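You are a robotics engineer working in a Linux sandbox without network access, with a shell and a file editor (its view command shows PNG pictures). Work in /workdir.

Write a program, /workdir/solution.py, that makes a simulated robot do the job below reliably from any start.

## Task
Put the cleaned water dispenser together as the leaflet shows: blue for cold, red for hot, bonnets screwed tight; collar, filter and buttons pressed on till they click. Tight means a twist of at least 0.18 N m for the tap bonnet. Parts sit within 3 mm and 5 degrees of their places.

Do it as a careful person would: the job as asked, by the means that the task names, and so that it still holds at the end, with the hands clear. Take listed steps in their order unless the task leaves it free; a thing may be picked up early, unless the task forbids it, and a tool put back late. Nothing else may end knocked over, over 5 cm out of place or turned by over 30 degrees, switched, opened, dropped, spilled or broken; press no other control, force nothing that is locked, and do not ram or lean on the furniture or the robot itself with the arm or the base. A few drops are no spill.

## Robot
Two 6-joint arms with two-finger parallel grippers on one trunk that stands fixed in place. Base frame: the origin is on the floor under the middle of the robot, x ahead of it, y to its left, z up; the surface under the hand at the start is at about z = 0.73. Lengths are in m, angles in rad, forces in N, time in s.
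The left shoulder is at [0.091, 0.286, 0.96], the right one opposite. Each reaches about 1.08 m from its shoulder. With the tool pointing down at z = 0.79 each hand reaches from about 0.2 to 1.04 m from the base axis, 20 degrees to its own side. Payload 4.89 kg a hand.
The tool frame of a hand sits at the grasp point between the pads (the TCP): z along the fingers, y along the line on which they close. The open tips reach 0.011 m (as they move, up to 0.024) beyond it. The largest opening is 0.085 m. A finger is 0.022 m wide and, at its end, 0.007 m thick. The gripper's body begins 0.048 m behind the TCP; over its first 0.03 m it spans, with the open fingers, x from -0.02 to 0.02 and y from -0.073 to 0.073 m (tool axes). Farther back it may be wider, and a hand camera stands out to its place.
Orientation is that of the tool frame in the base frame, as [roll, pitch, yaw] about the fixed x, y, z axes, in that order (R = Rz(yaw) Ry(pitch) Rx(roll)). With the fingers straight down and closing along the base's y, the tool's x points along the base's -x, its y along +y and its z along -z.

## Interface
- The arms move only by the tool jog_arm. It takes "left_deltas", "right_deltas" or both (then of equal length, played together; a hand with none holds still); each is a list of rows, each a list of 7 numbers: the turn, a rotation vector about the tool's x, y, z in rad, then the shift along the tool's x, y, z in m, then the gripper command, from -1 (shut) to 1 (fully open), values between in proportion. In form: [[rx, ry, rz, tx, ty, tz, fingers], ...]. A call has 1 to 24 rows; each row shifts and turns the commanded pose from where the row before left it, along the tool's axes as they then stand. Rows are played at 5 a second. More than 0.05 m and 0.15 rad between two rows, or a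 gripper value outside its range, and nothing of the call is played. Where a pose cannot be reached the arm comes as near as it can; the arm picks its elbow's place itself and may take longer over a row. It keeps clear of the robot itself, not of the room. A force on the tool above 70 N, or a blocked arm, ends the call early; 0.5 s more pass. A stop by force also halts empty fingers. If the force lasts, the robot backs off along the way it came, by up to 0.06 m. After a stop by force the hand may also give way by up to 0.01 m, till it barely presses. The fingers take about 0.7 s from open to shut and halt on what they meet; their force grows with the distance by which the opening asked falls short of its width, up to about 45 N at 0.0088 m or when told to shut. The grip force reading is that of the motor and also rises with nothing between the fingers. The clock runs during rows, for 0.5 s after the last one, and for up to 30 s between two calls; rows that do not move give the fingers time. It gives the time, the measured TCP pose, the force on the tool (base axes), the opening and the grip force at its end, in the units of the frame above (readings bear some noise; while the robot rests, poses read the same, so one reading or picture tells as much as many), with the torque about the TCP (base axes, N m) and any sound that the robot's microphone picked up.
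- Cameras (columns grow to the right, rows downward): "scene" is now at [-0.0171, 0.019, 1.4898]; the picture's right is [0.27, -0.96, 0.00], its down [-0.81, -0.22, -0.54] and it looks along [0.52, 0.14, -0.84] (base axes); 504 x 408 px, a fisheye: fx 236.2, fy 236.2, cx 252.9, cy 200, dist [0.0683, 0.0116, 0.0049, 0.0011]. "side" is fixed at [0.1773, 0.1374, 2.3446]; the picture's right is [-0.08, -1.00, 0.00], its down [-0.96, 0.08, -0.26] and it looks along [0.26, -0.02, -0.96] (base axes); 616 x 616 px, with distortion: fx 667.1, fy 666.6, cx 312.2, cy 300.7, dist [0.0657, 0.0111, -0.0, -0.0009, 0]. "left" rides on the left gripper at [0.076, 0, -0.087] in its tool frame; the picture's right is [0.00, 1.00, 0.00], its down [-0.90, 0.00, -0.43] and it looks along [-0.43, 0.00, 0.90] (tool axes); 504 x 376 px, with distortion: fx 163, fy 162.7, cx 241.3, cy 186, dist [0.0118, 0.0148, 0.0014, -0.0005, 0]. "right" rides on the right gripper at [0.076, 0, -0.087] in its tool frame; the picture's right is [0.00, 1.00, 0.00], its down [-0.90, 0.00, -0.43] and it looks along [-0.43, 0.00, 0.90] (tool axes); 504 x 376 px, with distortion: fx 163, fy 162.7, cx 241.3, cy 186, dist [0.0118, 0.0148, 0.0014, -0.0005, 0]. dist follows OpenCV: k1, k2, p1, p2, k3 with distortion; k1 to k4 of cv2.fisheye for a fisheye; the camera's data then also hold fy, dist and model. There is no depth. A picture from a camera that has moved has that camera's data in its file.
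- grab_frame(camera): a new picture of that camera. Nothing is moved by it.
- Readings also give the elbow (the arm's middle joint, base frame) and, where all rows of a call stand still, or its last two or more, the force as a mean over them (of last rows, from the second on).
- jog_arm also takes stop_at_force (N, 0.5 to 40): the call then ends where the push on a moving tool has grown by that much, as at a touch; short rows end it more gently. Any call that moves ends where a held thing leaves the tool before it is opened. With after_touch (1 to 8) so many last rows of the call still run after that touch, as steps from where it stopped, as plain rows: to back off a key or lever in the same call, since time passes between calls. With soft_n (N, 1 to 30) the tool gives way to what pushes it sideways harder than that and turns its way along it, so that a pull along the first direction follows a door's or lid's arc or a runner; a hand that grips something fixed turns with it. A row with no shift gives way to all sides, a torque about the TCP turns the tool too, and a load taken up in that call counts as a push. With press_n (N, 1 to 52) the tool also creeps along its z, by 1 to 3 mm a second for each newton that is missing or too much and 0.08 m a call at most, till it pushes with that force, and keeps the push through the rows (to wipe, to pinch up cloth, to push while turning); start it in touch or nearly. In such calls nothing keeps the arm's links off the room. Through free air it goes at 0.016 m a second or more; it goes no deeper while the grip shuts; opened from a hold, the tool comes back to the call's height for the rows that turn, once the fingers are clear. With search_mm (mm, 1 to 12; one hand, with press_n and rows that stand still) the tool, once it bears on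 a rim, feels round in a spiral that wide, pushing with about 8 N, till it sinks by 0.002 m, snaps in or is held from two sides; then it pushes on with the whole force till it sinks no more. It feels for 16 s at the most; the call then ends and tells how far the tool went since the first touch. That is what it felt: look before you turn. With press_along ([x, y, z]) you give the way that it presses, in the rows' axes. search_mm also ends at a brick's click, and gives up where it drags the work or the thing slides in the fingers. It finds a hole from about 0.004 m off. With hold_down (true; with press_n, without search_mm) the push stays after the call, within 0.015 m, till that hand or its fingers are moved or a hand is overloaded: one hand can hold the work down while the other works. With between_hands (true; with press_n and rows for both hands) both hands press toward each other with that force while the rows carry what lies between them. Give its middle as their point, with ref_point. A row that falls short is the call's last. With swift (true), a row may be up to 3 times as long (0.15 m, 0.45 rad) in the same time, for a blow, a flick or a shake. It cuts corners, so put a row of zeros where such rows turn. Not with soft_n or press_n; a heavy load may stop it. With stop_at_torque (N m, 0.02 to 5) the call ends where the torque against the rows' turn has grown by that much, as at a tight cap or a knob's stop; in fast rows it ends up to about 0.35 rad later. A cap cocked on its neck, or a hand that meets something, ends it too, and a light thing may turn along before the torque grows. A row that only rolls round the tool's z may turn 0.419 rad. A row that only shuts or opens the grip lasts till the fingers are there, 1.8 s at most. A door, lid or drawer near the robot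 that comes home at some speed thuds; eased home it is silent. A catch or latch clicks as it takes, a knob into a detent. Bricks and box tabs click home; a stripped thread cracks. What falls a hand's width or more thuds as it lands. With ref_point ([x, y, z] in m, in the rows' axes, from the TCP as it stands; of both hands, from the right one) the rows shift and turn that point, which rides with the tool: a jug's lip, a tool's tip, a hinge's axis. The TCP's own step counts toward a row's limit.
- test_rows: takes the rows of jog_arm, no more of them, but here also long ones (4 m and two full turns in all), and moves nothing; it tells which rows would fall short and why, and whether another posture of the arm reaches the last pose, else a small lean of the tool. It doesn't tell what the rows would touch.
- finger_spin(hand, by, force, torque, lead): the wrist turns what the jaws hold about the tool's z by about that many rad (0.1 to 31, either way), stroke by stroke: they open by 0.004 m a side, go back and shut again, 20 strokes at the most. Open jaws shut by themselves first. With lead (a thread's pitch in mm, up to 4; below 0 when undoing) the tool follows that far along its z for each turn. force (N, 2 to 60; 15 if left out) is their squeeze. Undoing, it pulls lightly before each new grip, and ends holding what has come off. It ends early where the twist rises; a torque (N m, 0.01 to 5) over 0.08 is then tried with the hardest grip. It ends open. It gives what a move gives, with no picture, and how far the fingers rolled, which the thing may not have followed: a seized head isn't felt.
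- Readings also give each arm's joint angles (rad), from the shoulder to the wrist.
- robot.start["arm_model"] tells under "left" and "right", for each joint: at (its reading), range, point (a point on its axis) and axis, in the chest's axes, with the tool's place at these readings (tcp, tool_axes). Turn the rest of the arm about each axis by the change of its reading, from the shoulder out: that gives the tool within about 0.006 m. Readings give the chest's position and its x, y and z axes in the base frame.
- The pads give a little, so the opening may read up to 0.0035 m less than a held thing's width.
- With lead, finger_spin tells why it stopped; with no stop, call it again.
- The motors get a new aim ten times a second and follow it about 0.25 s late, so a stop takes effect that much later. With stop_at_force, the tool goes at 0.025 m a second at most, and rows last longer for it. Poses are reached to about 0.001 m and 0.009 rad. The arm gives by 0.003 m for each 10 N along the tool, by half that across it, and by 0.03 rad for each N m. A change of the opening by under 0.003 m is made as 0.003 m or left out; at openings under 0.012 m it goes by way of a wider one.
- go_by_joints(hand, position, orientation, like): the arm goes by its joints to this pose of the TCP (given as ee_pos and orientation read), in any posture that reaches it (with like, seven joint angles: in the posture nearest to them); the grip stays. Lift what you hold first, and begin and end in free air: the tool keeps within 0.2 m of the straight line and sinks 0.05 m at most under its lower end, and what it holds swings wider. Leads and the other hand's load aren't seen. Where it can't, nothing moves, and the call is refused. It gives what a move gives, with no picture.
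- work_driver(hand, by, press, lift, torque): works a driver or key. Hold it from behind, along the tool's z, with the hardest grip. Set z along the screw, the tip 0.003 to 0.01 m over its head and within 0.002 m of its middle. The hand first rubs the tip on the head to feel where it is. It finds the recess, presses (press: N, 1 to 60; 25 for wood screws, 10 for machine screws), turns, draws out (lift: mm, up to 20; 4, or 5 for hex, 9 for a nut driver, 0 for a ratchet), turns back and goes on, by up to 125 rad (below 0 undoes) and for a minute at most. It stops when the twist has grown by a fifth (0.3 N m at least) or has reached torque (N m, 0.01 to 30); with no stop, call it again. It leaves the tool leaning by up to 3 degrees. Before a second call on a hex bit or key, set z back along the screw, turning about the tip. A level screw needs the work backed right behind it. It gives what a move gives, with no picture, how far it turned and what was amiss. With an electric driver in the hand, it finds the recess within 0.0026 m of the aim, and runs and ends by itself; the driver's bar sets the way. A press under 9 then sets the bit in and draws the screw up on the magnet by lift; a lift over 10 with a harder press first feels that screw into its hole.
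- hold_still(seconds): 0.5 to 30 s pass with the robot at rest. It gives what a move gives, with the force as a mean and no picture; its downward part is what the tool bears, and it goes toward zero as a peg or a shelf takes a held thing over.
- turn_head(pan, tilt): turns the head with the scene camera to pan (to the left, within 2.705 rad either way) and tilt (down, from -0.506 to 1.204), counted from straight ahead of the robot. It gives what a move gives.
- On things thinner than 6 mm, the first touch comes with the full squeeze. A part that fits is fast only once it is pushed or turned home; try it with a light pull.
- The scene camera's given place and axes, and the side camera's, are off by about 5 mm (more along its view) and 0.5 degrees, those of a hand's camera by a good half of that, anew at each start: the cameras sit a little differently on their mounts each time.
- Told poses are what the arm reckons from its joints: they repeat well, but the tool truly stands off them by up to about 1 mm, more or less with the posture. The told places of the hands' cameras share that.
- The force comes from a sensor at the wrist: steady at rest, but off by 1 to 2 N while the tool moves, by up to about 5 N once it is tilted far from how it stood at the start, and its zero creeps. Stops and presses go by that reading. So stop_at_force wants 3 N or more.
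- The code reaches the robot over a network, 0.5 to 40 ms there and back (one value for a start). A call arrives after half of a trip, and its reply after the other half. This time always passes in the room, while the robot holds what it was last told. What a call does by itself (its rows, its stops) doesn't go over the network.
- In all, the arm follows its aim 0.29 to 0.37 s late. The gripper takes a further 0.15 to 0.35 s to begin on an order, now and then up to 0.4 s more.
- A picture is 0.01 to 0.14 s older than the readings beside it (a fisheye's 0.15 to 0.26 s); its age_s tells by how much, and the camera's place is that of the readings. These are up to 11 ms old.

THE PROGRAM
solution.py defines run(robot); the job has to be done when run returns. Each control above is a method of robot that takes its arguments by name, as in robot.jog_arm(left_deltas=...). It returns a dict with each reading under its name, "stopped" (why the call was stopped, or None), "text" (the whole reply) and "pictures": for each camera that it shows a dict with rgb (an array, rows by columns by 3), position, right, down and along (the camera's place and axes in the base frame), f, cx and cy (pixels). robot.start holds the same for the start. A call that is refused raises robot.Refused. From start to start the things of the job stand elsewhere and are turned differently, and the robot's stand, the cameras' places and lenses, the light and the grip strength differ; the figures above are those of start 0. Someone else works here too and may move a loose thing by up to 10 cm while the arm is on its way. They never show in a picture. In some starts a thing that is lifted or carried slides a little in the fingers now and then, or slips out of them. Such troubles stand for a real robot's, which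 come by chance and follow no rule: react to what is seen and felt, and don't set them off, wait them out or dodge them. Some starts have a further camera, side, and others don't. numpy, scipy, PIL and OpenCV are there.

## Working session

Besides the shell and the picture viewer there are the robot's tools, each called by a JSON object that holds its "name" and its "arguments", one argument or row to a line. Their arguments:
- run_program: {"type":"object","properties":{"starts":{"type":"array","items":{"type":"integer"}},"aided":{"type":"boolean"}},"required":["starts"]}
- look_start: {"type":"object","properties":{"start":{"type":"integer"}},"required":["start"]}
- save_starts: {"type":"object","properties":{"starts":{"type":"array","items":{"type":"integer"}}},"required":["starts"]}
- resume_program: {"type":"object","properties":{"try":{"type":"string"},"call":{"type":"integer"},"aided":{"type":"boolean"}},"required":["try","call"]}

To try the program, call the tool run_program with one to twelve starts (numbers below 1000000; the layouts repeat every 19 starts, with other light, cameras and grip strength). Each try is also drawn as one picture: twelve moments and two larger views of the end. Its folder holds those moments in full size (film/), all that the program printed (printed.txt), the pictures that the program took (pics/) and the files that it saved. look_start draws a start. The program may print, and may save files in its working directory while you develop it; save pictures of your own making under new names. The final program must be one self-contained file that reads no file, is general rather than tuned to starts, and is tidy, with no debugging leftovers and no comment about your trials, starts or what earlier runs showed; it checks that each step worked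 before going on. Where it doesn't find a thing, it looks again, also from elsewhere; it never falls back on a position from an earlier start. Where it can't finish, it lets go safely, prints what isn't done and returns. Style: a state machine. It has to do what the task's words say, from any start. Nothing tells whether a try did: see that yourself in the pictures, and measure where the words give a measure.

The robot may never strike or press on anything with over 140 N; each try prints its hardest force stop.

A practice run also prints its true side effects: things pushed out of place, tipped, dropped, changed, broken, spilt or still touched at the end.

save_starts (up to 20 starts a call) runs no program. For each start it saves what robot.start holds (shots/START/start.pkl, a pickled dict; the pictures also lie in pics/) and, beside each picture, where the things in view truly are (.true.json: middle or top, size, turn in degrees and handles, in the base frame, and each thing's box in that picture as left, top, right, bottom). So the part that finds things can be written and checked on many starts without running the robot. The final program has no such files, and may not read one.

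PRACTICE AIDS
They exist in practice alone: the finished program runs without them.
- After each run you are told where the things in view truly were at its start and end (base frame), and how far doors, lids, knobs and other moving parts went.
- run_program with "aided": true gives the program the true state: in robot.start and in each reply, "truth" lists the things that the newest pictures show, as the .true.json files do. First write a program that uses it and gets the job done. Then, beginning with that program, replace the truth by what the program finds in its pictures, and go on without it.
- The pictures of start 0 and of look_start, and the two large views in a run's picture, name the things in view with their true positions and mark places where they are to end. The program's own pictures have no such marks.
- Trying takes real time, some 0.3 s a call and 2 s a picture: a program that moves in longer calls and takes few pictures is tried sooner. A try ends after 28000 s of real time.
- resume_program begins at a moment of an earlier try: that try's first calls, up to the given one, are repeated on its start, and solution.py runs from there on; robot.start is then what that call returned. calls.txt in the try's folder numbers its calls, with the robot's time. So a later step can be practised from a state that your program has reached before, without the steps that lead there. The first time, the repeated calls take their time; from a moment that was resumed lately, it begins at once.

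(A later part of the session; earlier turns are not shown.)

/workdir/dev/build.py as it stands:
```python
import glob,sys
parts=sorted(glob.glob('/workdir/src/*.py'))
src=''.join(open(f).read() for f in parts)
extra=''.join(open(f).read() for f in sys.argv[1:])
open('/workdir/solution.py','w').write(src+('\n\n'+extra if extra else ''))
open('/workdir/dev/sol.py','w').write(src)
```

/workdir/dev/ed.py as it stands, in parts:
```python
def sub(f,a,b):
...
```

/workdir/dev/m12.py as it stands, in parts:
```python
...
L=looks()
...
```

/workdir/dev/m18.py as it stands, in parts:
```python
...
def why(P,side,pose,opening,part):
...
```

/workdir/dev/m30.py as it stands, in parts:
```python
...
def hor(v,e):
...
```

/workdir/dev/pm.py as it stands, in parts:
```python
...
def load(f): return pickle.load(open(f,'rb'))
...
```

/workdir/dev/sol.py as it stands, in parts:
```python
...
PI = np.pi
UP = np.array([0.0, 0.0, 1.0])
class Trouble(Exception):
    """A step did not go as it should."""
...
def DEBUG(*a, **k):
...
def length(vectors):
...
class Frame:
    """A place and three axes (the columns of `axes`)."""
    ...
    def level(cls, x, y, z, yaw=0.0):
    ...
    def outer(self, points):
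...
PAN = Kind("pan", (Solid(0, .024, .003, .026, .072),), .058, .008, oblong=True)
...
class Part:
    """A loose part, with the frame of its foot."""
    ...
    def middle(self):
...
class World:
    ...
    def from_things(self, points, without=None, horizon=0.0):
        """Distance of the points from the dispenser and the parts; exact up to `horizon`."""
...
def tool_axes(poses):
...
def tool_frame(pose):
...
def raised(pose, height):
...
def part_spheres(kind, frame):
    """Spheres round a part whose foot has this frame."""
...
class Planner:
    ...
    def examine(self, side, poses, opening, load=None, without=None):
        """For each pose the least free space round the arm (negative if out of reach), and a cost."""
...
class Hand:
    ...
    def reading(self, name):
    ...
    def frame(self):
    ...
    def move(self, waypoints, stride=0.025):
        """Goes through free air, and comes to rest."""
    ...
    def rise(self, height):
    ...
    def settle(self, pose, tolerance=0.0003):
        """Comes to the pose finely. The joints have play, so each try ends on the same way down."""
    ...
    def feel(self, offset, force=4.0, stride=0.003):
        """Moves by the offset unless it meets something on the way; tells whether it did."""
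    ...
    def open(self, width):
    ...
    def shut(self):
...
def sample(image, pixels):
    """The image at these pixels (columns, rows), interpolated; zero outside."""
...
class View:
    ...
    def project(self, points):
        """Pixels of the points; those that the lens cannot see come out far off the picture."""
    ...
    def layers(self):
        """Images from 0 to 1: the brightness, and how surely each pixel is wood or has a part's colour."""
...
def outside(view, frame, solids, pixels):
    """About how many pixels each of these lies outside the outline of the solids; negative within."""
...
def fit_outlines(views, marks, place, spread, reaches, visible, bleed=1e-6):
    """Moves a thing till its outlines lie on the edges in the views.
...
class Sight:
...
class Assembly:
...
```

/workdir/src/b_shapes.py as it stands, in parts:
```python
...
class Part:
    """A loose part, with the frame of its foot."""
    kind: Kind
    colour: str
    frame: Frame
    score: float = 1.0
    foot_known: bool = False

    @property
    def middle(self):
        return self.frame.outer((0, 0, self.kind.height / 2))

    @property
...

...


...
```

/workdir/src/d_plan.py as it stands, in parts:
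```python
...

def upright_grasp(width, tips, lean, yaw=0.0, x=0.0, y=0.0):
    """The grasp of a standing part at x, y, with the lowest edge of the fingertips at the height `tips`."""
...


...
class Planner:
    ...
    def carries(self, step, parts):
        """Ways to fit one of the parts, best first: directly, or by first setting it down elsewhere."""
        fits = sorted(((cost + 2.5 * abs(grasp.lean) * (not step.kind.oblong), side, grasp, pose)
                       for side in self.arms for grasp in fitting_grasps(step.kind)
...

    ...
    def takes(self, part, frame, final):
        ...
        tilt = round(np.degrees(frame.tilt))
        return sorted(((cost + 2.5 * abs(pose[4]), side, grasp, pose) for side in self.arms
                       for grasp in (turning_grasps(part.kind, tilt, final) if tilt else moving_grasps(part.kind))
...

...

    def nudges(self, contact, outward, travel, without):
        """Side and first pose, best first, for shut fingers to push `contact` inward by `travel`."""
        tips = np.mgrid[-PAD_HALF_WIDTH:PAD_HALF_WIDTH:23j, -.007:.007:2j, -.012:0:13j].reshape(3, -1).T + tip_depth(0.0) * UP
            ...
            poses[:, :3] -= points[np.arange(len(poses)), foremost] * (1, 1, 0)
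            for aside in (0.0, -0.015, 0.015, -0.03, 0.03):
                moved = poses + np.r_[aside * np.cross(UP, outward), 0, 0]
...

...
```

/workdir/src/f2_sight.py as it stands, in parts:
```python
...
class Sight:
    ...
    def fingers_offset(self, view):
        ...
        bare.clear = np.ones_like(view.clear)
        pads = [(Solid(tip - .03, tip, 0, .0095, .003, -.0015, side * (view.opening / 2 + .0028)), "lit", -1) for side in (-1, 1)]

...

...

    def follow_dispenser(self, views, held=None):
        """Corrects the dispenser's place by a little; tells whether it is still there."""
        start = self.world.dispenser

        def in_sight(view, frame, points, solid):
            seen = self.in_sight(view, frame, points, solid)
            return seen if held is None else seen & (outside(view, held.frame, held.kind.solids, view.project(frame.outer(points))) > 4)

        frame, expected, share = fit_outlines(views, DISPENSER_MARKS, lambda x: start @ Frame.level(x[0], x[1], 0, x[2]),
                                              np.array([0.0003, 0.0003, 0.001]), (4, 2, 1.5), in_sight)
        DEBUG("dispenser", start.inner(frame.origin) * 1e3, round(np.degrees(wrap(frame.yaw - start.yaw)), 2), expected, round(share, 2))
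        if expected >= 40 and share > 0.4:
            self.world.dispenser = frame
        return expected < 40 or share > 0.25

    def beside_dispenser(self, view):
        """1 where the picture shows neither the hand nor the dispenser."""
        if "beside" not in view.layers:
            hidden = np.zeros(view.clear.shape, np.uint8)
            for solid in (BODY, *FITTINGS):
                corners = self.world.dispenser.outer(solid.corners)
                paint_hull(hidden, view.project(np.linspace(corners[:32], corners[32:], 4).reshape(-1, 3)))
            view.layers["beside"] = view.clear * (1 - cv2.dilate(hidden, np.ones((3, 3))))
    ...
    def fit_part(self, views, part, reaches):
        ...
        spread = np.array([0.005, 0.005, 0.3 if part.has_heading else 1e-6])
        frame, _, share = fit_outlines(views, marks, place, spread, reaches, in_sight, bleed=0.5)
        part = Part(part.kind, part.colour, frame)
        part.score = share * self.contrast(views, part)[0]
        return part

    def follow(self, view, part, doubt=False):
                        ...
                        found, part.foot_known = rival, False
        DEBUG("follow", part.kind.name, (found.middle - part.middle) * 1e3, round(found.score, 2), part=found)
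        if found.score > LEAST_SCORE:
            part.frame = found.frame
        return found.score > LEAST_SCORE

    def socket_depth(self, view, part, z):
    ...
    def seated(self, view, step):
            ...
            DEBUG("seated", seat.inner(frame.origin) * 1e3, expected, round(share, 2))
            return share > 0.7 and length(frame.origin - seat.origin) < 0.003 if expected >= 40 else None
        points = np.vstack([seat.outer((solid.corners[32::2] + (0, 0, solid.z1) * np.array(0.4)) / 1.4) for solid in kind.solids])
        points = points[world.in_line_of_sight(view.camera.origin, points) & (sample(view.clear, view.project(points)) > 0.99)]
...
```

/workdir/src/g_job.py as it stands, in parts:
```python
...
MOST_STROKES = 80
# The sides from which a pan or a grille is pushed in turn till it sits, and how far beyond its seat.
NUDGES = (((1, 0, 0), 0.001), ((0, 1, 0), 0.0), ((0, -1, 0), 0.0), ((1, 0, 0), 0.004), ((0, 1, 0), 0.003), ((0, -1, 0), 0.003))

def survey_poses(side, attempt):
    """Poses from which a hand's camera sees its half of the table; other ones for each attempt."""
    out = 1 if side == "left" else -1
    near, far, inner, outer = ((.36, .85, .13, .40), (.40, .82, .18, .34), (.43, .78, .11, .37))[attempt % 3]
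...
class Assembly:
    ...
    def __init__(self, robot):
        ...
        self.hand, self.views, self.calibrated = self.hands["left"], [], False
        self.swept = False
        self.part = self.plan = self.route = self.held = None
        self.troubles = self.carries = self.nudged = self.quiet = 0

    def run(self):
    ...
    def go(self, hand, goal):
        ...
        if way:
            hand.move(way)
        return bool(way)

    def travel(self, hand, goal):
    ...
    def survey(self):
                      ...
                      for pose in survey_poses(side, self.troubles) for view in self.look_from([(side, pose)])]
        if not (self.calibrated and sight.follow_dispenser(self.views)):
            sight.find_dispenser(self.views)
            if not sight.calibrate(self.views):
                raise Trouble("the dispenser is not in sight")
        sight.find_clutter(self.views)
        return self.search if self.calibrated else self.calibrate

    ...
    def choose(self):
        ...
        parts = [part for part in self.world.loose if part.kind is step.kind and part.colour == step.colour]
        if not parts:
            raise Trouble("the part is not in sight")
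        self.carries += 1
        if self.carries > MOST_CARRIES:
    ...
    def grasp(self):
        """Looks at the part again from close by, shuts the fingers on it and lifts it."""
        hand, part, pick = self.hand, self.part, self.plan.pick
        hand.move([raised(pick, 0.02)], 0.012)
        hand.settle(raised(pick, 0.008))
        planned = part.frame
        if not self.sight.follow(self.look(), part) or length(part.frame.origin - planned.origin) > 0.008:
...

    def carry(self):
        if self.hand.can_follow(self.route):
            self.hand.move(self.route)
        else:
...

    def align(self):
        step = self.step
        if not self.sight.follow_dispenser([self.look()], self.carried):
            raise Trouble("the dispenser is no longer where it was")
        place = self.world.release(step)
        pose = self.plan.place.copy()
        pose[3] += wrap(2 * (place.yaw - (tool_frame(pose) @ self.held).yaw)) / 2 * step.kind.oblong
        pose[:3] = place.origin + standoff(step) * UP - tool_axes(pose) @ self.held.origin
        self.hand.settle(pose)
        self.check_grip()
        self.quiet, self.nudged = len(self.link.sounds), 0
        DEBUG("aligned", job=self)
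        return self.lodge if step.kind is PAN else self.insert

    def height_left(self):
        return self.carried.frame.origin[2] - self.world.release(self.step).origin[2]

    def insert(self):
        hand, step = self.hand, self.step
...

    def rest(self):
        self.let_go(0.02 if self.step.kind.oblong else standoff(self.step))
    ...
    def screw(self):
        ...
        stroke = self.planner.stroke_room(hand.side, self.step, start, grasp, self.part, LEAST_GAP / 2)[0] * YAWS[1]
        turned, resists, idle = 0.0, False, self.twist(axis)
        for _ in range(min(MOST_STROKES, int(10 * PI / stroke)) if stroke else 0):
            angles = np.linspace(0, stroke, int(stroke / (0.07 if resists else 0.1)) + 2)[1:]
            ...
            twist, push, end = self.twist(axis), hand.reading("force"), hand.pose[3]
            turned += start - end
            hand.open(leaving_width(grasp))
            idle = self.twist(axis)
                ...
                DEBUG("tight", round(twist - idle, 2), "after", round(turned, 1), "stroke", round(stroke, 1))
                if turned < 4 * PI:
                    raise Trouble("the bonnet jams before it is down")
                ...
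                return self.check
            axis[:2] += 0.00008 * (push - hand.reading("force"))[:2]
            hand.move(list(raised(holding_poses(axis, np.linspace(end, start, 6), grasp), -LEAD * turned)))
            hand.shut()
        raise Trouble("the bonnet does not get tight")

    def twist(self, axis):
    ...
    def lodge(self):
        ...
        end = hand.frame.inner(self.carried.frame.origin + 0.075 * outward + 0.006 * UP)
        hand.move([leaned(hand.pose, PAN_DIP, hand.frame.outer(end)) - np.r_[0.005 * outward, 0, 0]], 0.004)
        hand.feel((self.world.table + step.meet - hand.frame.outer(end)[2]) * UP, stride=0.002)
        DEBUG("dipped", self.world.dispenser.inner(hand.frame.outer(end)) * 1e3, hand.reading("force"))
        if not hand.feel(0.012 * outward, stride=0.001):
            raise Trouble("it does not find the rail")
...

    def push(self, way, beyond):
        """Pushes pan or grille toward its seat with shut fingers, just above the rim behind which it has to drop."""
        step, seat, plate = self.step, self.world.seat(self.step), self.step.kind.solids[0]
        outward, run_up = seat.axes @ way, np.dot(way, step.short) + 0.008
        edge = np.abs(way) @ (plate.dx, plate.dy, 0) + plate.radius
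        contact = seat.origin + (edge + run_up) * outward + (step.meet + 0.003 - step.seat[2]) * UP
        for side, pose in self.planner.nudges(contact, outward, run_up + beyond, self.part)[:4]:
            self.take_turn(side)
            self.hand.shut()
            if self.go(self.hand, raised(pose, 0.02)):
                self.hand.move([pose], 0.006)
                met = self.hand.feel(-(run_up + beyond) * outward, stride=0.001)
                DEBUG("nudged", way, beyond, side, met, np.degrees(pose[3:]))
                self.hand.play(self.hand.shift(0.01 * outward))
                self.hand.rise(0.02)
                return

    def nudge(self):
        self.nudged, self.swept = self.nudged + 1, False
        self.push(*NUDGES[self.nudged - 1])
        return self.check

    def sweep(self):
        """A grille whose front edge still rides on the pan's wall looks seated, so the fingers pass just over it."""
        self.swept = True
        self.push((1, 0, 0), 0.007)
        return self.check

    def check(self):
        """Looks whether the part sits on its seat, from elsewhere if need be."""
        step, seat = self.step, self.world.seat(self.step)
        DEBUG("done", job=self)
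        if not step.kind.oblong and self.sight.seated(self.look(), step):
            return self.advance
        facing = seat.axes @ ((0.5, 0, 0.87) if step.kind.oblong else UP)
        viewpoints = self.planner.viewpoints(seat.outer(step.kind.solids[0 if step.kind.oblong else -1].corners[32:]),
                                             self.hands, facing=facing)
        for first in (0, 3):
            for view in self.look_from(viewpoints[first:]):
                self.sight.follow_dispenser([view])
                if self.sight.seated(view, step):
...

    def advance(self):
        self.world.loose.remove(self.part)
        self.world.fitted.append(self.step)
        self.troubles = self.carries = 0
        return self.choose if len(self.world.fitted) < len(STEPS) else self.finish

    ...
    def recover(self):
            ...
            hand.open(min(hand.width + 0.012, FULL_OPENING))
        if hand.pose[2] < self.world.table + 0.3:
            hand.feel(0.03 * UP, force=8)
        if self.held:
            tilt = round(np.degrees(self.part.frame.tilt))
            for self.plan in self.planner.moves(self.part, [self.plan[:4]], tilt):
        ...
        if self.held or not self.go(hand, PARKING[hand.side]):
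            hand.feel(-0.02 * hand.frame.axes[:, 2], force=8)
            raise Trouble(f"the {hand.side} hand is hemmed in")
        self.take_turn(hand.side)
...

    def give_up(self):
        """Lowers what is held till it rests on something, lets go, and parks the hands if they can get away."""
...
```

View /workdir/tmp/a.png

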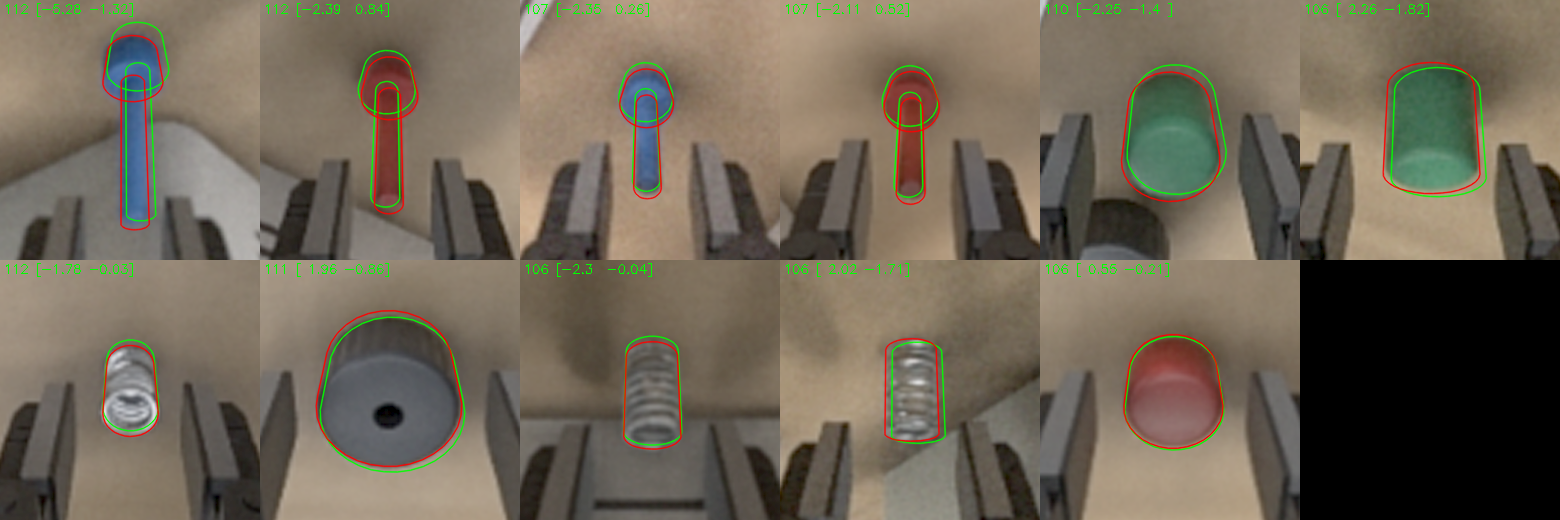

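```bash
cd /workdir/dev; cat > m33.py <<'E'
from m30 import *
R,C=pickle.load(open('../tmp/acc.pk','rb')); L=[]
for r in runs:
    fs=sorted(glob.glob(r+'/*.pkl'))
    for i,f in enumerate(fs[:-1]):
        if '_grasp_' in f and '_held_' in fs[i+1]:
            v,w,S=load2(f); v.mount=C[r][0][v.side]; p=target(v,w); t=tnear(v,p.kind,p.middle)
            if t and not t['tilt'] and not(r.endswith('98') and i>150): L.append((f,C[r][0][v.side]))
def fit(S,v,part,foot,dz,bleed,layer=None):
    def place(x): return Frame.level(*(part.middle + (x[0], x[1], x[3])), x[2]) @ Frame(part.frame.origin - part.middle, part.frame.axes)
    def in_sight(view, frame, points, solid):
        pixels = view.project(frame.outer(points)); others = [o for o in part.kind.solids if o is not solid]
        sh=(foot or part.colour=='dark') & (points[:,2]<0.001)
        return (outside(view, frame, others, pixels) > 1) & (sample(S.beside_dispenser(view), pixels) > 0.99) & ~sh
    fr,e,sh=fit_outlines([v],[(s,part.colour,1) for s in part.kind.solids],place,np.array([.005,.005,.3 if part.has_heading else 1e-6,dz]),(8,4,2,2),in_sight,bleed=bleed)
    return fr.outer((0,0,part.kind.height/2)),sh
V=[(False,1e-6,.5),(True,1e-6,.5),(True,1e-6,.1),(True,.0003,.3),(False,.0003,.3)]; E={}
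for f,m in L:
    v,w,S=load2(f); v.mount=m; p=target(v,w); t=tnear(v,p.kind,p.middle)
    for k in V: c,sh=fit(S,v,p,*k); E.setdefault((k,p.kind.name),[]).append((*hor(v,c-t['centre']),sh))
for k in V: print(k,' | '.join(f"{n[:4]} {np.mean(e[:,0]):+.1f}±{np.std(e[:,0]):.1f}" for n in KN for e in [np.array(E[k,n])]))
print({n:np.sort(np.array(E[V[1],n])[:,2])[:3] for n in KN})
E
python m33.py
```

```text
(False, 1e-06, 0.5) baff +0.8±0.6 | coll +0.2±0.5 | filt +0.4±1.1 | valv -1.1±1.3 | spri -0.5±1.1 | bonn +0.7±0.8 | butt -0.1±0.8 | pan +0.6±2.4 | gril -0.2±0.9
(True, 1e-06, 0.5) baff +0.8±0.6 | coll +0.2±0.5 | filt +1.2±1.1 | valv +0.3±1.7 | spri -0.7±0.9 | bonn +0.7±0.8 | butt +0.7±0.8 | pan +0.6±2.4 | gril -1.7±1.0
(True, 1e-06, 0.1) baff -0.2±0.6 | coll -1.1±0.5 | filt +1.7±1.2 | valv +0.3±1.7 | spri -0.5±1.1 | bonn +0.8±0.8 | butt +0.9±0.7 | pan +0.7±2.6 | gril -1.6±1.4
(True, 0.0003, 0.3) baff +0.4±0.6 | coll -0.5±0.5 | filt +1.5±1.0 | valv +0.3±1.7 | spri -0.6±0.9 | bonn +0.7±0.8 | butt +0.8±0.8 | pan +0.7±2.4 | gril -1.7±1.0
(False, 0.0003, 0.3) baff +0.4±0.6 | coll -0.5±0.5 | filt +0.3±1.1 | valv -1.1±1.3 | spri -0.6±1.1 | bonn +0.7±0.8 | butt -0.2±0.8 | pan +0.7±2.4 | gril -0.3±0.9
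{'baffle': array([0.91, 0.98, 1.  ]), 'collar': array([0.41, 0.43, 0.48]), 'filter': array([0.86, 0.94, 0.94]), 'valve': array([0.63, 0.79, 0.8 ]), 'spring': array([0.57, 0.63, 0.68]), 'bonnet': array([0.77, 0.83, 0.86]), 'button': array([0.91, 0.95, 0.95]), 'pan': array([0.7 , 0.74, 0.81]), 'grille': array([0.98, 0.98, 0.98])}
```

```bash
cd /workdir; sed -i 's/side \* (view.opening \/ 2 + .0028)/side * (view.opening \/ 2 + .0033)/' src/f2_sight.py; python dev/build.py; sed -n '270,280p' runs/023_start108/calls.txt | cut -c1-200; cd dev; cat > m34.py <<'E'
from m18 import *
f=sorted(glob.glob('../runs/023_start99/world_*_recover.pk'))[3]; print(f); w,P,d=load_world(f); part=[p for p in w.loose if p.kind is PAN][0]; held=Frame(*d['held']); pose=d['poses']['left']
load=part_spheres(PAN,held)
for h in (0,.01,.02,.03,.05): print(h,P.examine('left',raised(pose,h),.003,load,part)[0]*1e3,why(P,'left',raised(pose,h),.003,part))
for g in ([.6558,.3223,.7871,0,.8727],[.5039,.1878,.7871,-1.0472,.8727]): print(P.examine('left',np.array(g),.003,load,part)[0]*1e3,why(P,'left',np.array(g),.003,part), (tool_frame(np.array(g))@held).origin,np.degrees((tool_frame(np.array(g))@held).tilt))
E
python m34.py
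```

```text
270 482.6 s jog_arm
271 493.8 s jog_arm
272 494.6 s jog_arm
273 496.1 s jog_arm
274 498.1 s jog_arm
275 498.1 s grab_frame
276 498.1 s grab_frame
277 499.0 s test_rows
278 504.5 s jog_arm
279 507.9 s jog_arm
280 509.3 s jog_arm
../runs/023_start99/world_156_recover.pk
0 [-17.52] disp 27.4 [11.    8.5  24.35  0.  ] bonnet12 28.3 [11.    8.5  24.35  0.  ] ease 0.18
0.01 [-17.52] bonnet12 23.6 [11.    8.5  24.35  0.  ] disp 27.4 [11.    8.5  24.35  0.  ] ease 0.17
0.02 [-21.56] bonnet12 22.9 [11.    8.5  24.35  0.  ] disp 27.4 [11.    8.5  24.35  0.  ] ease 0.16
0.03 [-19.61] bonnet12 22.9 [11.    8.5  24.35  0.  ] disp 27.7 [11.    8.5  24.35  0.  ] ease 0.14
0.05 [-16.02] bonnet12 27.5 [11.    8.5  24.35  0.  ] button14 28.9 [11.    8.5  24.35  0.  ] ease 0.10
[17.96] table 36.0 [-11.    -2.    24.35   0.  ] disp 61.8 [ -7.5  -56.05 -64.43   6.  ] ease 0.70 [0.6  0.35 0.75] 0.15174416369567648
[17.96] disp 31.1 link32 table 36.0 [-11.    -2.    24.35   0.  ] ease 0.60 [0.5  0.25 0.75] 0.15174416369567648
```

```bash
cd /workdir; grep -h -B3 -A0 '^   dispenser' runs/023_*/log.txt | grep '^   dispenser' | awk '{e=$(NF-1); s=$NF; if(e>=40) print int(s*10)}' | sort -n | uniq -c | tr '\n' ' '; echo; for f in runs/023_*/log.txt; do awk -v f=$f '/ t [0-9]+ cpu/{l=$0} /^   dispenser/{ if($(NF-1)>=40 && $NF<0.62) print substr(f,15,3), substr(l,1,60), $0}' $f; done | tr -s ' ' | cut -c1-130 | head -30; cd dev;  cat > m35.py <<'E'
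from vlib import *
ims=[]
for f in sorted(glob.glob('../runs/023_start109/*_align_grille.pkl'))[:1]+sorted(glob.glob('../runs/023_start99/*_align_bonnet.pkl'))[1:2]+sorted(glob.glob('../runs/023_start95/*_align_pan.pkl'))[:1]:
    v,w,S=load2(f); v.mount=np.zeros(6); im=bgr(v); held=Part(v.step.kind,v.step.colour,v.tool@v.held)
    for so,_,_ in DISPENSER_MARKS:
        pts,_=__import__('sol').outline(v,w.dispenser,so); px=v.project(w.dispenser.outer(pts)); ok=S.in_sight(v,w.dispenser,pts,so)&(sample(v.clear,px)>.99)&(outside(v,held.frame,held.kind.solids,px)>4)
        for p in px[ok]: cv2.circle(im,tuple(np.round(p).astype(int)),1,(0,255,0),-1)
    ims.append(im)
show(ims,3)
E
python m35.py
```

```text
      1 0       2 1       4 2       7 3       4 4       6 5       8 6      13 7      56 8     113 9       7 10 
100 hot bonnet t 900 cpu 42 left cost 3.7 lean -10 -10 dispenser [0.3 0.3 0. ] 0.01 95 0.28
100 drip pan t 1245 cpu 47 right cost 1.0 lean -35 -35 dispenser [-0.1 0.1 0. ] 0.01 52 0.31
101 drip pan t 1008 cpu 41 right cost 0.5 lean -40 -40 dispenser [-0.2 -0.2 0. ] -0.02 56 0.34
101 drip pan t 1008 cpu 41 right cost 0.5 lean -40 -40 dispenser [0.3 0. 0. ] 0.01 45 0.2
101 grille t 1103 cpu 44 right cost 1.7 lean 55 55 dispenser [0.4 0. 0. ] 0.0 45 0.42
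101 grille t 1103 cpu 44 right cost 1.7 lean 55 55 dispenser [0.3 0. 0. ] 0.0 45 0.09
106 collar t 201 cpu 27 right cost 0.1 lean 0 0 dispenser [-2.4 0.1 0. ] -0.01 235 0.61
106 cold valve t 299 cpu 29 right cost 0.2 lean 0 0 dispenser [ 0.4 -0.4 0. ] -0.04 120 0.58
106 cold bonnet t 482 cpu 36 right cost 1.6 lean 0 0 dispenser [-0.6 -0. 0. ] -0.01 188 0.46
106 cold button t 868 cpu 40 left cost 1.3 lean -10 -10 dispenser [0.4 0. 0. ] -0.01 66 0.47
107 drip pan t 1034 cpu 42 left cost 0.7 lean -40 -40 dispenser [ 0.2 -0. 0. ] -0.01 56 0.29
109 drip pan t 1064 cpu 58 left cost 0.5 lean -40 -40 dispenser [0.1 0.5 0. ] 0.04 66 0.38
109 grille t 1145 cpu 61 right cost 2.3 lean -45 -45 dispenser [ 0.1 -0. 0. ] -0.0 66 0.2
109 grille t 1284 cpu 69 right cost 1.7 lean 55 55 dispenser [0. 0. 0.] 0.0 46 0.13
98/ drip pan t 1945 cpu 78 left cost 0.5 lean -45 -45 dispenser [-0.1 -0.2 0. ] -0.02 63 0.38
98/ drip pan t 2101 cpu 87 left cost 0.5 lean -45 -45 dispenser [-0.1 -0.3 0. ] -0.02 64 0.41
98/ drip pan t 2410 cpu 103 left cost 0.5 lean -45 -45 dispenser [-0.1 -0. 0. ] 0.0 64 0.34
98/ drip pan t 2567 cpu 110 left cost 0.5 lean -45 -45 dispenser [-0.1 -0.3 0. ] -0.02 62 0.53
98/ drip pan t 2711 cpu 117 left cost 0.5 lean -45 -45 dispenser [-0.2 -0.2 0. ] -0.02 65 0.54
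99/ baffle t 150 cpu 25 right cost 1.2 lean 10 10 dispenser [-0.5 -0.9 0. ] -0.04 236 0.37
99/ hot bonnet t 1166 cpu 58 left cost 4.7 lean -10 -10 dispenser [0.1 0. 0. ] 0.0 94 0.19
99/ hot bonnet t 1288 cpu 65 left cost 3.5 lean -10 -10 dispenser [-0. 0.2 0. ] 0.02 95 0.33
99/ cold button t 1538 cpu 66 right cost 3.1 lean 30 30 dispenser [-0.1 -0.1 0. ] 0.0 55 0.53
99/ cold button t 1538 cpu 66 right cost 3.1 lean 30 30 dispenser [0.4 0.4 0. ] 0.01 154 0.58
99/ hot button t 1606 cpu 68 left cost 1.0 lean 10 10 dispenser [0.4 0.2 0. ] 0.02 115 0.57
```

View /workdir/tmp/a.png

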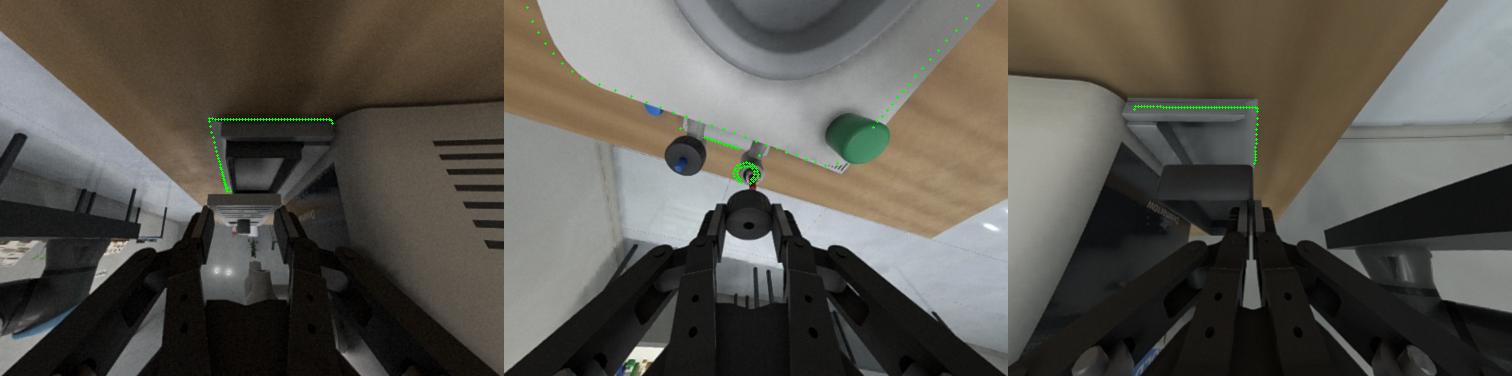

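```bash
cd /workdir/dev; python m30.py >/dev/null; cat > m36.py <<'E'
from m30 import *
import sol
R,C=pickle.load(open('../tmp/acc.pk','rb')); rng=np.random.default_rng(0); P={}; A={}
_fo=sol.fit_outlines; last={}
def fo(*a,**k): r=_fo(*a,**k); last['r']=r; return r
sol.fit_outlines=fo
def inner(v,q):
    core=q.frame.outer(np.vstack([(s.corners+(0,0,(s.z0+s.z1)/2))/2 for s in q.kind.solids])); px=v.project(core); ok=sample(S.beside_dispenser(v),px)>.99
    return sample(v.layers[q.colour],px[ok]).mean() if ok.any() else np.nan
for r in runs:
    for f in sorted(glob.glob(r+'/*_inspect_*.pkl')+glob.glob(r+'/*_grasp_*.pkl')):
        if int(os.path.basename(f)[:3])>150: continue
        v,w,S=load2(f); v.mount=C[r][0][v.side]; p=target(v,w); t=tnear(v,p.kind,p.middle)
        if not t or length(p.middle-t['centre'])>.012: continue
        q=S.fit_part([v],p,(8,4,2,2)); P.setdefault(p.kind.name,[]).append((last['r'][2],inner(v,q),q.score,last['r'][1]))
        if 'inspect' in f:
          for k in range(2):
            a=rng.uniform(0,7); d=(2*p.kind.radius+.01)*np.array([np.cos(a),np.sin(a),0]); g=Part(p.kind,p.colour,Frame(p.frame.origin+d,p.frame.axes))
            if w.from_things(g.middle[None],p,.1)[0]<p.kind.radius+.01: continue
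            q=S.fit_part([v],g,(8,4,2,2)); A.setdefault(p.kind.name,[]).append((last['r'][2],inner(v,q),q.score,last['r'][1]))
for k in KN:
    p=np.array(P[k]); a=np.array(A.get(k,[[0,0,0,0]])); a=a[a[:,3]>=12]
    print(k,len(p),'present: share',np.sort(p[:,0])[:3],'inner',np.sort(p[:,1])[:2],'n',p[:,3].min(),'prod',np.sort(p[:,0]*p[:,1])[:2],'| absent share',np.sort(a[:,0])[-3:],'prod',np.sort(np.nan_to_num(a[:,0]*a[:,1]))[-3:])
E
python m36.py
```

```text
baffle 22 present: share [0.98 0.99 1.  ] inner [0.99 0.99] n 71.0 prod [0.98 0.99] | absent share [0.02 0.04 0.05] prod [0. 0. 0.]
collar 24 present: share [0.81 0.83 0.86] inner [1. 1.] n 88.0 prod [0.81 0.83] | absent share [0.04 0.05 0.08] prod [0. 0. 0.]
filter 22 present: share [0.97 0.98 1.  ] inner [0.97 1.  ] n 27.0 prod [0.97 0.97] | absent share [0.   0.   0.06] prod [0.   0.   0.03]
valve 44 present: share [0.67 0.75 0.79] inner [0.99 1.  ] n 14.0 prod [0.66 0.75] | absent share [0.15 0.24 0.28] prod [0.04 0.07 0.08]
spring 54 present: share [0.5  0.65 0.65] inner [0.82 0.85] n 16.0 prod [0.46 0.58] | absent share [0.47 0.58 0.67] prod [0.17 0.26 0.59]
bonnet 44 present: share [0.74 0.81 0.83] inner [1. 1.] n 21.0 prod [0.74 0.81] | absent share [0.06 0.12 0.22] prod [0.   0.   0.03]
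button 41 present: share [0.82 0.85 0.86] inner [0.77 0.87] n 20.0 prod [0.77 0.82] | absent share [0. 0. 0.] prod [0. 0. 0.]
pan 27 present: share [0. 0. 0.] inner [0.71 0.9 ] n 0.0 prod [0.67 0.68] | absent share [0.16 0.24 0.33] prod [0.02 0.16 0.21]
grille 24 present: share [0.84 0.85 0.88] inner [1. 1.] n 65.0 prod [0.84 0.85] | absent share [0.14 0.14 0.4 ] prod [0.   0.02 0.4 ]
```

```bash
cd /workdir/dev; cat > /tmp/e5.py <<'E'
import sys; sys.path.insert(0,'/workdir/dev')
from ed import *
# --- presence
sub('b_shapes.py','''    """A loose part, with the frame of its foot."""
    kind: Kind
    colour: str
    frame: Frame
    score: float = 1.0
''','''    """A loose part, with the frame of its foot.

    Of the points on its outline, `edges` were in sight and the `share` of those lay on an edge in the pictures.
    """
    kind: Kind
    colour: str
    frame: Frame
    edges: int = 0
    share: float = 0.0
    score: float = 0.0
''')
sub('f2_sight.py','''        frame, _, share = fit_outlines(views, marks, place, spread, reaches, in_sight, bleed=0.5)
        part = Part(part.kind, part.colour, frame)
        part.score = share * self.contrast(views, part)[0]
''','''        part = Part(part.kind, part.colour, *fit_outlines(views, marks, place, spread, reaches, in_sight, bleed=0.5))
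        part.score = part.share * self.contrast(views, part)[0]
''')
sub('f2_sight.py','''round(found.score, 2), part=found)
        if found.score > LEAST_SCORE:
            part.frame = found.frame
        return found.score > LEAST_SCORE
''','''found.edges, round(found.share, 2), part=found)
        if found.edges < 10:
            return not self.gone(view, part)
        if found.share > 0.45:
            part.frame = found.frame
        return found.share > 0.45
''')
between('f2_sight.py','    def follow_dispenser(','    def beside_dispenser(','''    def follow_dispenser(self, views, held=None):
        """Corrects the dispenser's place, by more if a little does not do; tells whether it is still about there."""
        start = self.world.dispenser

        def in_sight(view, frame, points, solid):
            seen = self.in_sight(view, frame, points, solid)
            return seen if held is None else seen & (outside(view, held.frame, held.kind.solids, view.project(frame.outer(points))) > 4)

        def fit(spread, reaches):
            return fit_outlines(views, DISPENSER_MARKS, lambda x: start @ Frame.level(x[0], x[1], 0, x[2]),
                                np.array([1, 1, 5]) * spread, reaches, in_sight)

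        frame, expected, share = fit(0.0003, (4, 2, 1.5))
        if expected >= 60 and share < 0.7:
            wide = fit(0.003, (14, 10, 7, 5, 3, 2, 1.5))
            frame, expected, share = wide if wide[2] > max(share + 0.15, 0.6) else (frame, expected, share)
        DEBUG("dispenser", start.inner(frame.origin) * 1e3, round(np.degrees(wrap(frame.yaw - start.yaw)), 2), expected, round(share, 2))
        if expected >= 60 and share > 0.5:
            self.world.dispenser = frame
        return expected < 60 or share > 0.35

''')
sub('f2_sight.py','''            return share > 0.7 and length(frame.origin - seat.origin) < 0.003 if expected >= 40 else None
''','''            near = np.all(np.abs(seat.inner(frame.origin)[:2]) < ((0.002, 0.004) if kind is PAN else 0.004))
            return near and share > (0.8 if kind is PAN else 0.93) if expected >= 40 else None
''')
# --- planner
sub('d_plan.py','''def upright_grasp(''','''def lean_cost(lean):
    """Upright is best; with the camera turned downward, it judges distances on the table poorly."""
    return 2.5 * abs(lean) + 2.0 * max(-lean, 0)


def upright_grasp(''')
sub('d_plan.py','cost + 2.5 * abs(grasp.lean) * (not','cost + lean_cost(grasp.lean) * (not')
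sub('d_plan.py','cost + 2.5 * abs(pose[4])','cost + lean_cost(pose[4])')
sub('d_plan.py','''    def nudges(self, contact, outward, travel, without):
        """Side and first pose, best first, for shut fingers to push `contact` inward by `travel`."""''','''    def nudges(self, contact, outward, travel, leeway, without):
        """Side and first pose, best first, for shut fingers to push inward at `contact`, or within `leeway` of it."""''')
sub('d_plan.py','for aside in (0.0, -0.015, 0.015, -0.03, 0.03):','for aside in np.linspace(-leeway, leeway, 5):')
# --- job
between('g_job.py','# The sides from which a pan','\n\ndef survey_poses','''# Where a part is tried on its seat in turn: along the pads and across them.
TRIES = 0.001 * np.array([(0, 0), (2.5, 0), (-2.5, 0), (0, 2), (0, -2), (4.5, 0), (-4.5, 0)])
# How far beyond its seat a pan or a grille is pushed in turn till it sits.
NUDGES = (0.0015, 0.004, 0.006)
''')
between('g_job.py','''        if not (self.calibrated and sight.follow_dispenser(self.views)):''','''        sight.find_clutter(self.views)
        return self.search if''','''        if not (self.calibrated and sight.follow_dispenser(self.views)):
            sight.find_dispenser(self.views)
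            if not (sight.follow_dispenser if self.calibrated else sight.calibrate)(self.views):
                raise Trouble("the dispenser is not in sight")
''')
sub('g_job.py','''        self.swept = False
        self.part = self.plan = self.route = self.held = None
        self.troubles = self.carries = self.nudged = self.quiet = 0
''','''        self.part = self.plan = self.route = self.held = self.retreat = None
        self.troubles = self.carries = self.nudged = self.turned = self.quiet = 0
        self.over_seat = False
''')
sub('g_job.py','''        if way:
            hand.move(way)
''','''        if way:
            self.retreat = None
            hand.move(way)
''')
sub('g_job.py','''        if not parts:
            raise Trouble("the part is not in sight")
''','''        if self.over_seat and len(parts) < sum(later[1:3] == step[1:3] for later in STEPS[len(self.world.fitted):]):
            return self.resume
        if not parts:
            raise Trouble("the part is not in sight")
        self.over_seat = False
''')
sub('g_job.py','''        hand, part, pick = self.hand, self.part, self.plan.pick
        hand.move([raised(pick, 0.02)], 0.012)
''','''        hand, part, pick = self.hand, self.part, self.plan.pick
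        self.retreat = hand.pose
        hand.move([raised(pick, 0.02)], 0.012)
''')
sub('g_job.py','''    def carry(self):
''','''    def carry(self):
        self.retreat = None
''')
between('g_job.py','    def align(self):','    def height_left(self):','''    def align(self):
        step, hand = self.step, self.hand
        self.retreat = hand.pose
        if not (step.kind.oblong or self.sight.follow_dispenser([self.look()], self.carried)):
            raise Trouble("the dispenser is no longer where it was")
        place = self.world.release(step)
        pose = self.plan.place.copy()
        pose[3] += wrap(2 * (place.yaw - (tool_frame(pose) @ self.held).yaw)) / 2 * step.kind.oblong
        pose[:3] = place.origin + standoff(step) * UP - tool_axes(pose) @ self.held.origin
        hand.settle(pose)
        self.check_grip()
        self.over_seat, self.quiet, self.nudged, self.turned = True, len(self.link.sounds), 0, 0.0
        DEBUG("aligned", job=self)
        return self.lodge if step.kind is PAN else self.insert

''')
between('g_job.py','    def insert(self):','    def rest(self):','''    def lower(self):
        """Lowers the held part till it meets something, and tells whether it is down."""
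        beyond = 0.0 if self.step.kind in (SPRING, GRILLE) else 0.002
        self.hand.feel(-(self.height_left() + beyond) * UP, stride=0.002)
        DEBUG("down", round(self.height_left() * 1e3, 1), self.hand.reading("force"))
        return self.height_left() < 0.002

    def feel_round(self):
        """Searches for the way down from each rim that the part meets, and tells whether it gets down."""
        for _ in range(3):
            height = self.height_left()
            self.hand.press(8, search_mm=3)
            DEBUG("search", self.link.reply["stopped"])
            if self.lower():
                return True
            if self.height_left() > height - 0.002:
                break
        return False

    def insert(self):
        """Lowers the part onto its seat; where it does not get down, it tries again a little aside."""
        hand, above = self.hand, self.hand.pose
        for aside in TRIES:
            if aside.any():
                DEBUG("aside", aside * 1e3)
                hand.rise(above[2] - hand.pose[2])
                hand.settle(above + np.r_[turn_z(above[3]) @ (*aside, 0), 0, 0])
            down = self.lower() or self.feel_round()
            self.check_grip()
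            if down:
                return getattr(self, self.step.fastening)
        raise Trouble(f"it stops {self.height_left() * 1000:.0f} mm too high")

''')
sub('g_job.py','''        turned, resists, idle = 0.0, False, self.twist(axis)
''','''        turned, resists, idle, first_push = 0.0, False, self.twist(axis), hand.reading("force")
''')
sub('g_job.py','''            turned += start - end
''','''            turned, self.turned = turned + start - end, self.turned + start - end
''')
sub('g_job.py','if turned < 4 * PI:','if self.turned < 4 * PI:')
sub('g_job.py','''            axis[:2] += 0.00008 * (push - hand.reading("force"))[:2]
''','''            DEBUG("stroke", np.r_[(first_push - hand.reading("force"))[:2], (push - hand.reading("force"))[:2]], round(twist - idle, 2))
            axis[:2] += 0.00008 * ((first_push + push) / 2 - hand.reading("force"))[:2]
''')
sub('g_job.py','''-LEAD * turned)))
            hand.shut()
''','''-LEAD * turned)))
            hand.shut()
            first_push = hand.reading("force")
''')
sub('g_job.py','np.r_[0.005 * outward, 0, 0]], 0.004)','np.r_[0.007 * outward, 0, 0]], 0.004)')
sub('g_job.py','hand.feel(0.012 * outward, stride=0.001)','hand.feel(0.02 * outward, stride=0.001)')
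between('g_job.py','    def push(self, way, beyond):','    def advance(self):','''    def push(self, way, beyond):
        """Pushes pan or grille toward its seat with shut fingers, just above the rim behind which it has to drop."""
        step, seat, plate = self.step, self.world.seat(self.step), self.step.kind.solids[0]
        outward, travel = seat.axes @ way, np.dot(way, step.short) + 0.008 + beyond
        edge, breadth = np.array([plate.dx, plate.dy])[::1 if way[0] else -1] + plate.radius
        contact = seat.outer(step.short[0] * np.array([1, 0, 0]) + (edge + 0.008) * np.array(way) + (step.meet + 0.003 - step.seat[2]) * UP)
        for side, pose in self.planner.nudges(contact, outward, travel, 0.3 * breadth, self.part)[:4]:
            self.take_turn(side)
            self.hand.shut()
            if self.go(self.hand, raised(pose, 0.02)):
                self.retreat = self.hand.pose
                self.hand.move([pose], 0.006)
                met = self.hand.feel(-travel * outward, stride=0.001)
                DEBUG("nudged", way, beyond, side, met, np.degrees(pose[3:]))
                self.hand.move([pose, self.retreat], 0.01)
                return

    def nudge(self):
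        """Pushes from both ends, so that the part drops in at the back, and then from the front."""
        beyond = NUDGES[self.nudged]
        self.nudged += 1
        for way in ((0, 1, 0), (0, -1, 0), (1, 0, 0)):
            self.push(way, beyond + 0.0035 * way[0])
        return self.check

    def sees_it_seated(self):
        view = self.look()
        self.sight.follow_dispenser([view])
        return self.sight.seated(view, self.step)

    def check(self):
        """Looks whether the part sits on its seat, from elsewhere if need be."""
        step, seat = self.step, self.world.seat(self.step)
        DEBUG("done", job=self)
        if step.kind in (BAFFLE, COLLAR, FILTER, VALVE, SPRING) and self.sight.seated(self.look(), step):
            return self.advance
        facing = seat.axes @ ((0.5, 0, 0.87) if step.kind.oblong else UP)
        viewpoints = self.planner.viewpoints(seat.outer(step.kind.solids[0 if step.kind.oblong else -1].corners[32:]),
                                             self.hands, facing=facing)
        for first in (0, 3):
            for view in self.look_from(viewpoints[first:]):
                self.sight.follow_dispenser([view])
                if self.sight.seated(view, step):
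                    return self.advance
        if step.kind.oblong and self.nudged < len(NUDGES):
            return self.nudge
        raise Trouble("it is not seen on its seat")

''')
between('g_job.py','    def sees_it_seated(self):','    def check(self):','')
sub('g_job.py','''        self.troubles = self.carries = 0
        return self.choose if''','''        self.troubles, self.carries, self.over_seat = 0, 0, False
        return self.choose if''')
between('g_job.py','''        if hand.pose[2] < self.world.table + 0.3:''','''        if self.held:
            tilt =''','''        retreat, self.retreat = self.retreat, None
        if retreat is not None:
            hand.feel((retreat[2] - hand.pose[2]) / 2 * UP, force=8)
            hand.move([retreat], 0.01)
''')
sub('g_job.py','''            hand.feel(-0.02 * hand.frame.axes[:, 2], force=8)
            raise Trouble''','''            hand.feel(-0.01 * hand.frame.axes[:, 2], force=8)
            raise Trouble''')
sub('g_job.py','''    def give_up(self):''','''    def resume(self):
        """The part was left over its seat and is not on the table, so the hand goes back to finish the step."""
        step, plan = self.step, self.plan
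        self.part = Part(step.kind, step.colour, self.world.release(step))
        self.world.loose.append(self.part)
        if step.fastening == "rest":
            return self.check
        self.take_turn(plan.side)
        self.hand.open(leaving_width(plan.grasp))
        place = holding_poses(self.part.frame.origin, plan.place[3] - plan.grasp.yaw, plan.grasp)
        self.travel(self.hand, raised(place, standoff(step)))
        self.retreat = self.hand.pose
        if self.hand.feel(-standoff(step) * UP):
            raise Trouble("the fingers met something")
        self.hand.shut()
        self.check_grip()
        self.held = self.hand.frame.inverse() @ self.part.frame
        return getattr(self, step.fastening)

    def give_up(self):''')
E
python /tmp/e5.py; cd ..; dev/mk.sh; sed -n '/def set_down/,/# States that fit/p;/def screw/,/def twist/p' src/g_job.py
```

```text
    def set_down(self):
        hand, part, spot = self.hand, self.part, self.plan.spot
        hand.feel((spot.origin[2] - 0.003 - self.carried.frame.origin[2]) * UP)
        part.frame = part.kind.resting(*self.carried.middle[:2], self.world.table,
                                       self.carried.frame.yaw if part.kind.oblong else spot.yaw, spot.tilt)
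        hand.open(leaving_width(self.plan.grasp) + 0.006)
        self.held = None
        if spot.tilt:
            hand.play(hand.shift(-0.04 * hand.frame.axes[:, 2]))
        hand.rise(HOVER)
        return self.choose

    # States that fit the part
    def screw(self):
        """Turns the bonnet down stroke by stroke, and goes on in small steps once it resists."""
        hand, grasp = self.hand, self.plan.grasp
        axis, start = self.carried.frame.origin, hand.pose[3]
        self.held, self.part.frame = None, self.world.seat(self.step)
        stroke = self.planner.stroke_room(hand.side, self.step, start, grasp, self.part, LEAST_GAP / 2)[0] * YAWS[1]
        turned, resists, idle, first_push = 0.0, False, self.twist(axis), hand.reading("force")
        for _ in range(min(MOST_STROKES, int(10 * PI / stroke)) if stroke else 0):
            angles = np.linspace(0, stroke, int(stroke / (0.07 if resists else 0.1)) + 2)[1:]
            poses = raised(holding_poses(axis, start - angles, grasp), -LEAD * (turned + angles))
            rows = hand.rows([tool_frame(pose) for pose in poses])
            if resists:
                for row in rows:
                    hand.play([row] + hand.still(1))
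                    if self.twist(axis) - idle > TIGHT:
                        break
                resists = self.twist(axis) - idle > 0.1
            elif turned < PI:
                resists = hand.press(4, rows + hand.still(1), stop_at_torque=0.15)
            else:
                resists = hand.play(rows + hand.still(1), stop_at_torque=0.15)
            twist, push, end = self.twist(axis), hand.reading("force"), hand.pose[3]
            turned, self.turned = turned + start - end, self.turned + start - end
            hand.open(leaving_width(grasp))
            idle = self.twist(axis)
            if twist - idle > 0.8 * TIGHT:
                DEBUG("tight", round(twist - idle, 2), "after", round(turned, 1), "stroke", round(stroke, 1))
                if self.turned < 4 * PI:
                    raise Trouble("the bonnet jams before it is down")
                hand.rise(0.04)
                return self.check
            DEBUG("stroke", np.r_[(first_push - hand.reading("force"))[:2], (push - hand.reading("force"))[:2]], round(twist - idle, 2))
            axis[:2] += 0.00008 * ((first_push + push) / 2 - hand.reading("force"))[:2]
            hand.move(list(raised(holding_poses(axis, np.linspace(end, start, 6), grasp), -LEAD * turned)))
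            hand.shut()
            first_push = hand.reading("force")
        raise Trouble("the bonnet does not get tight")

    def twist(self, axis):
```

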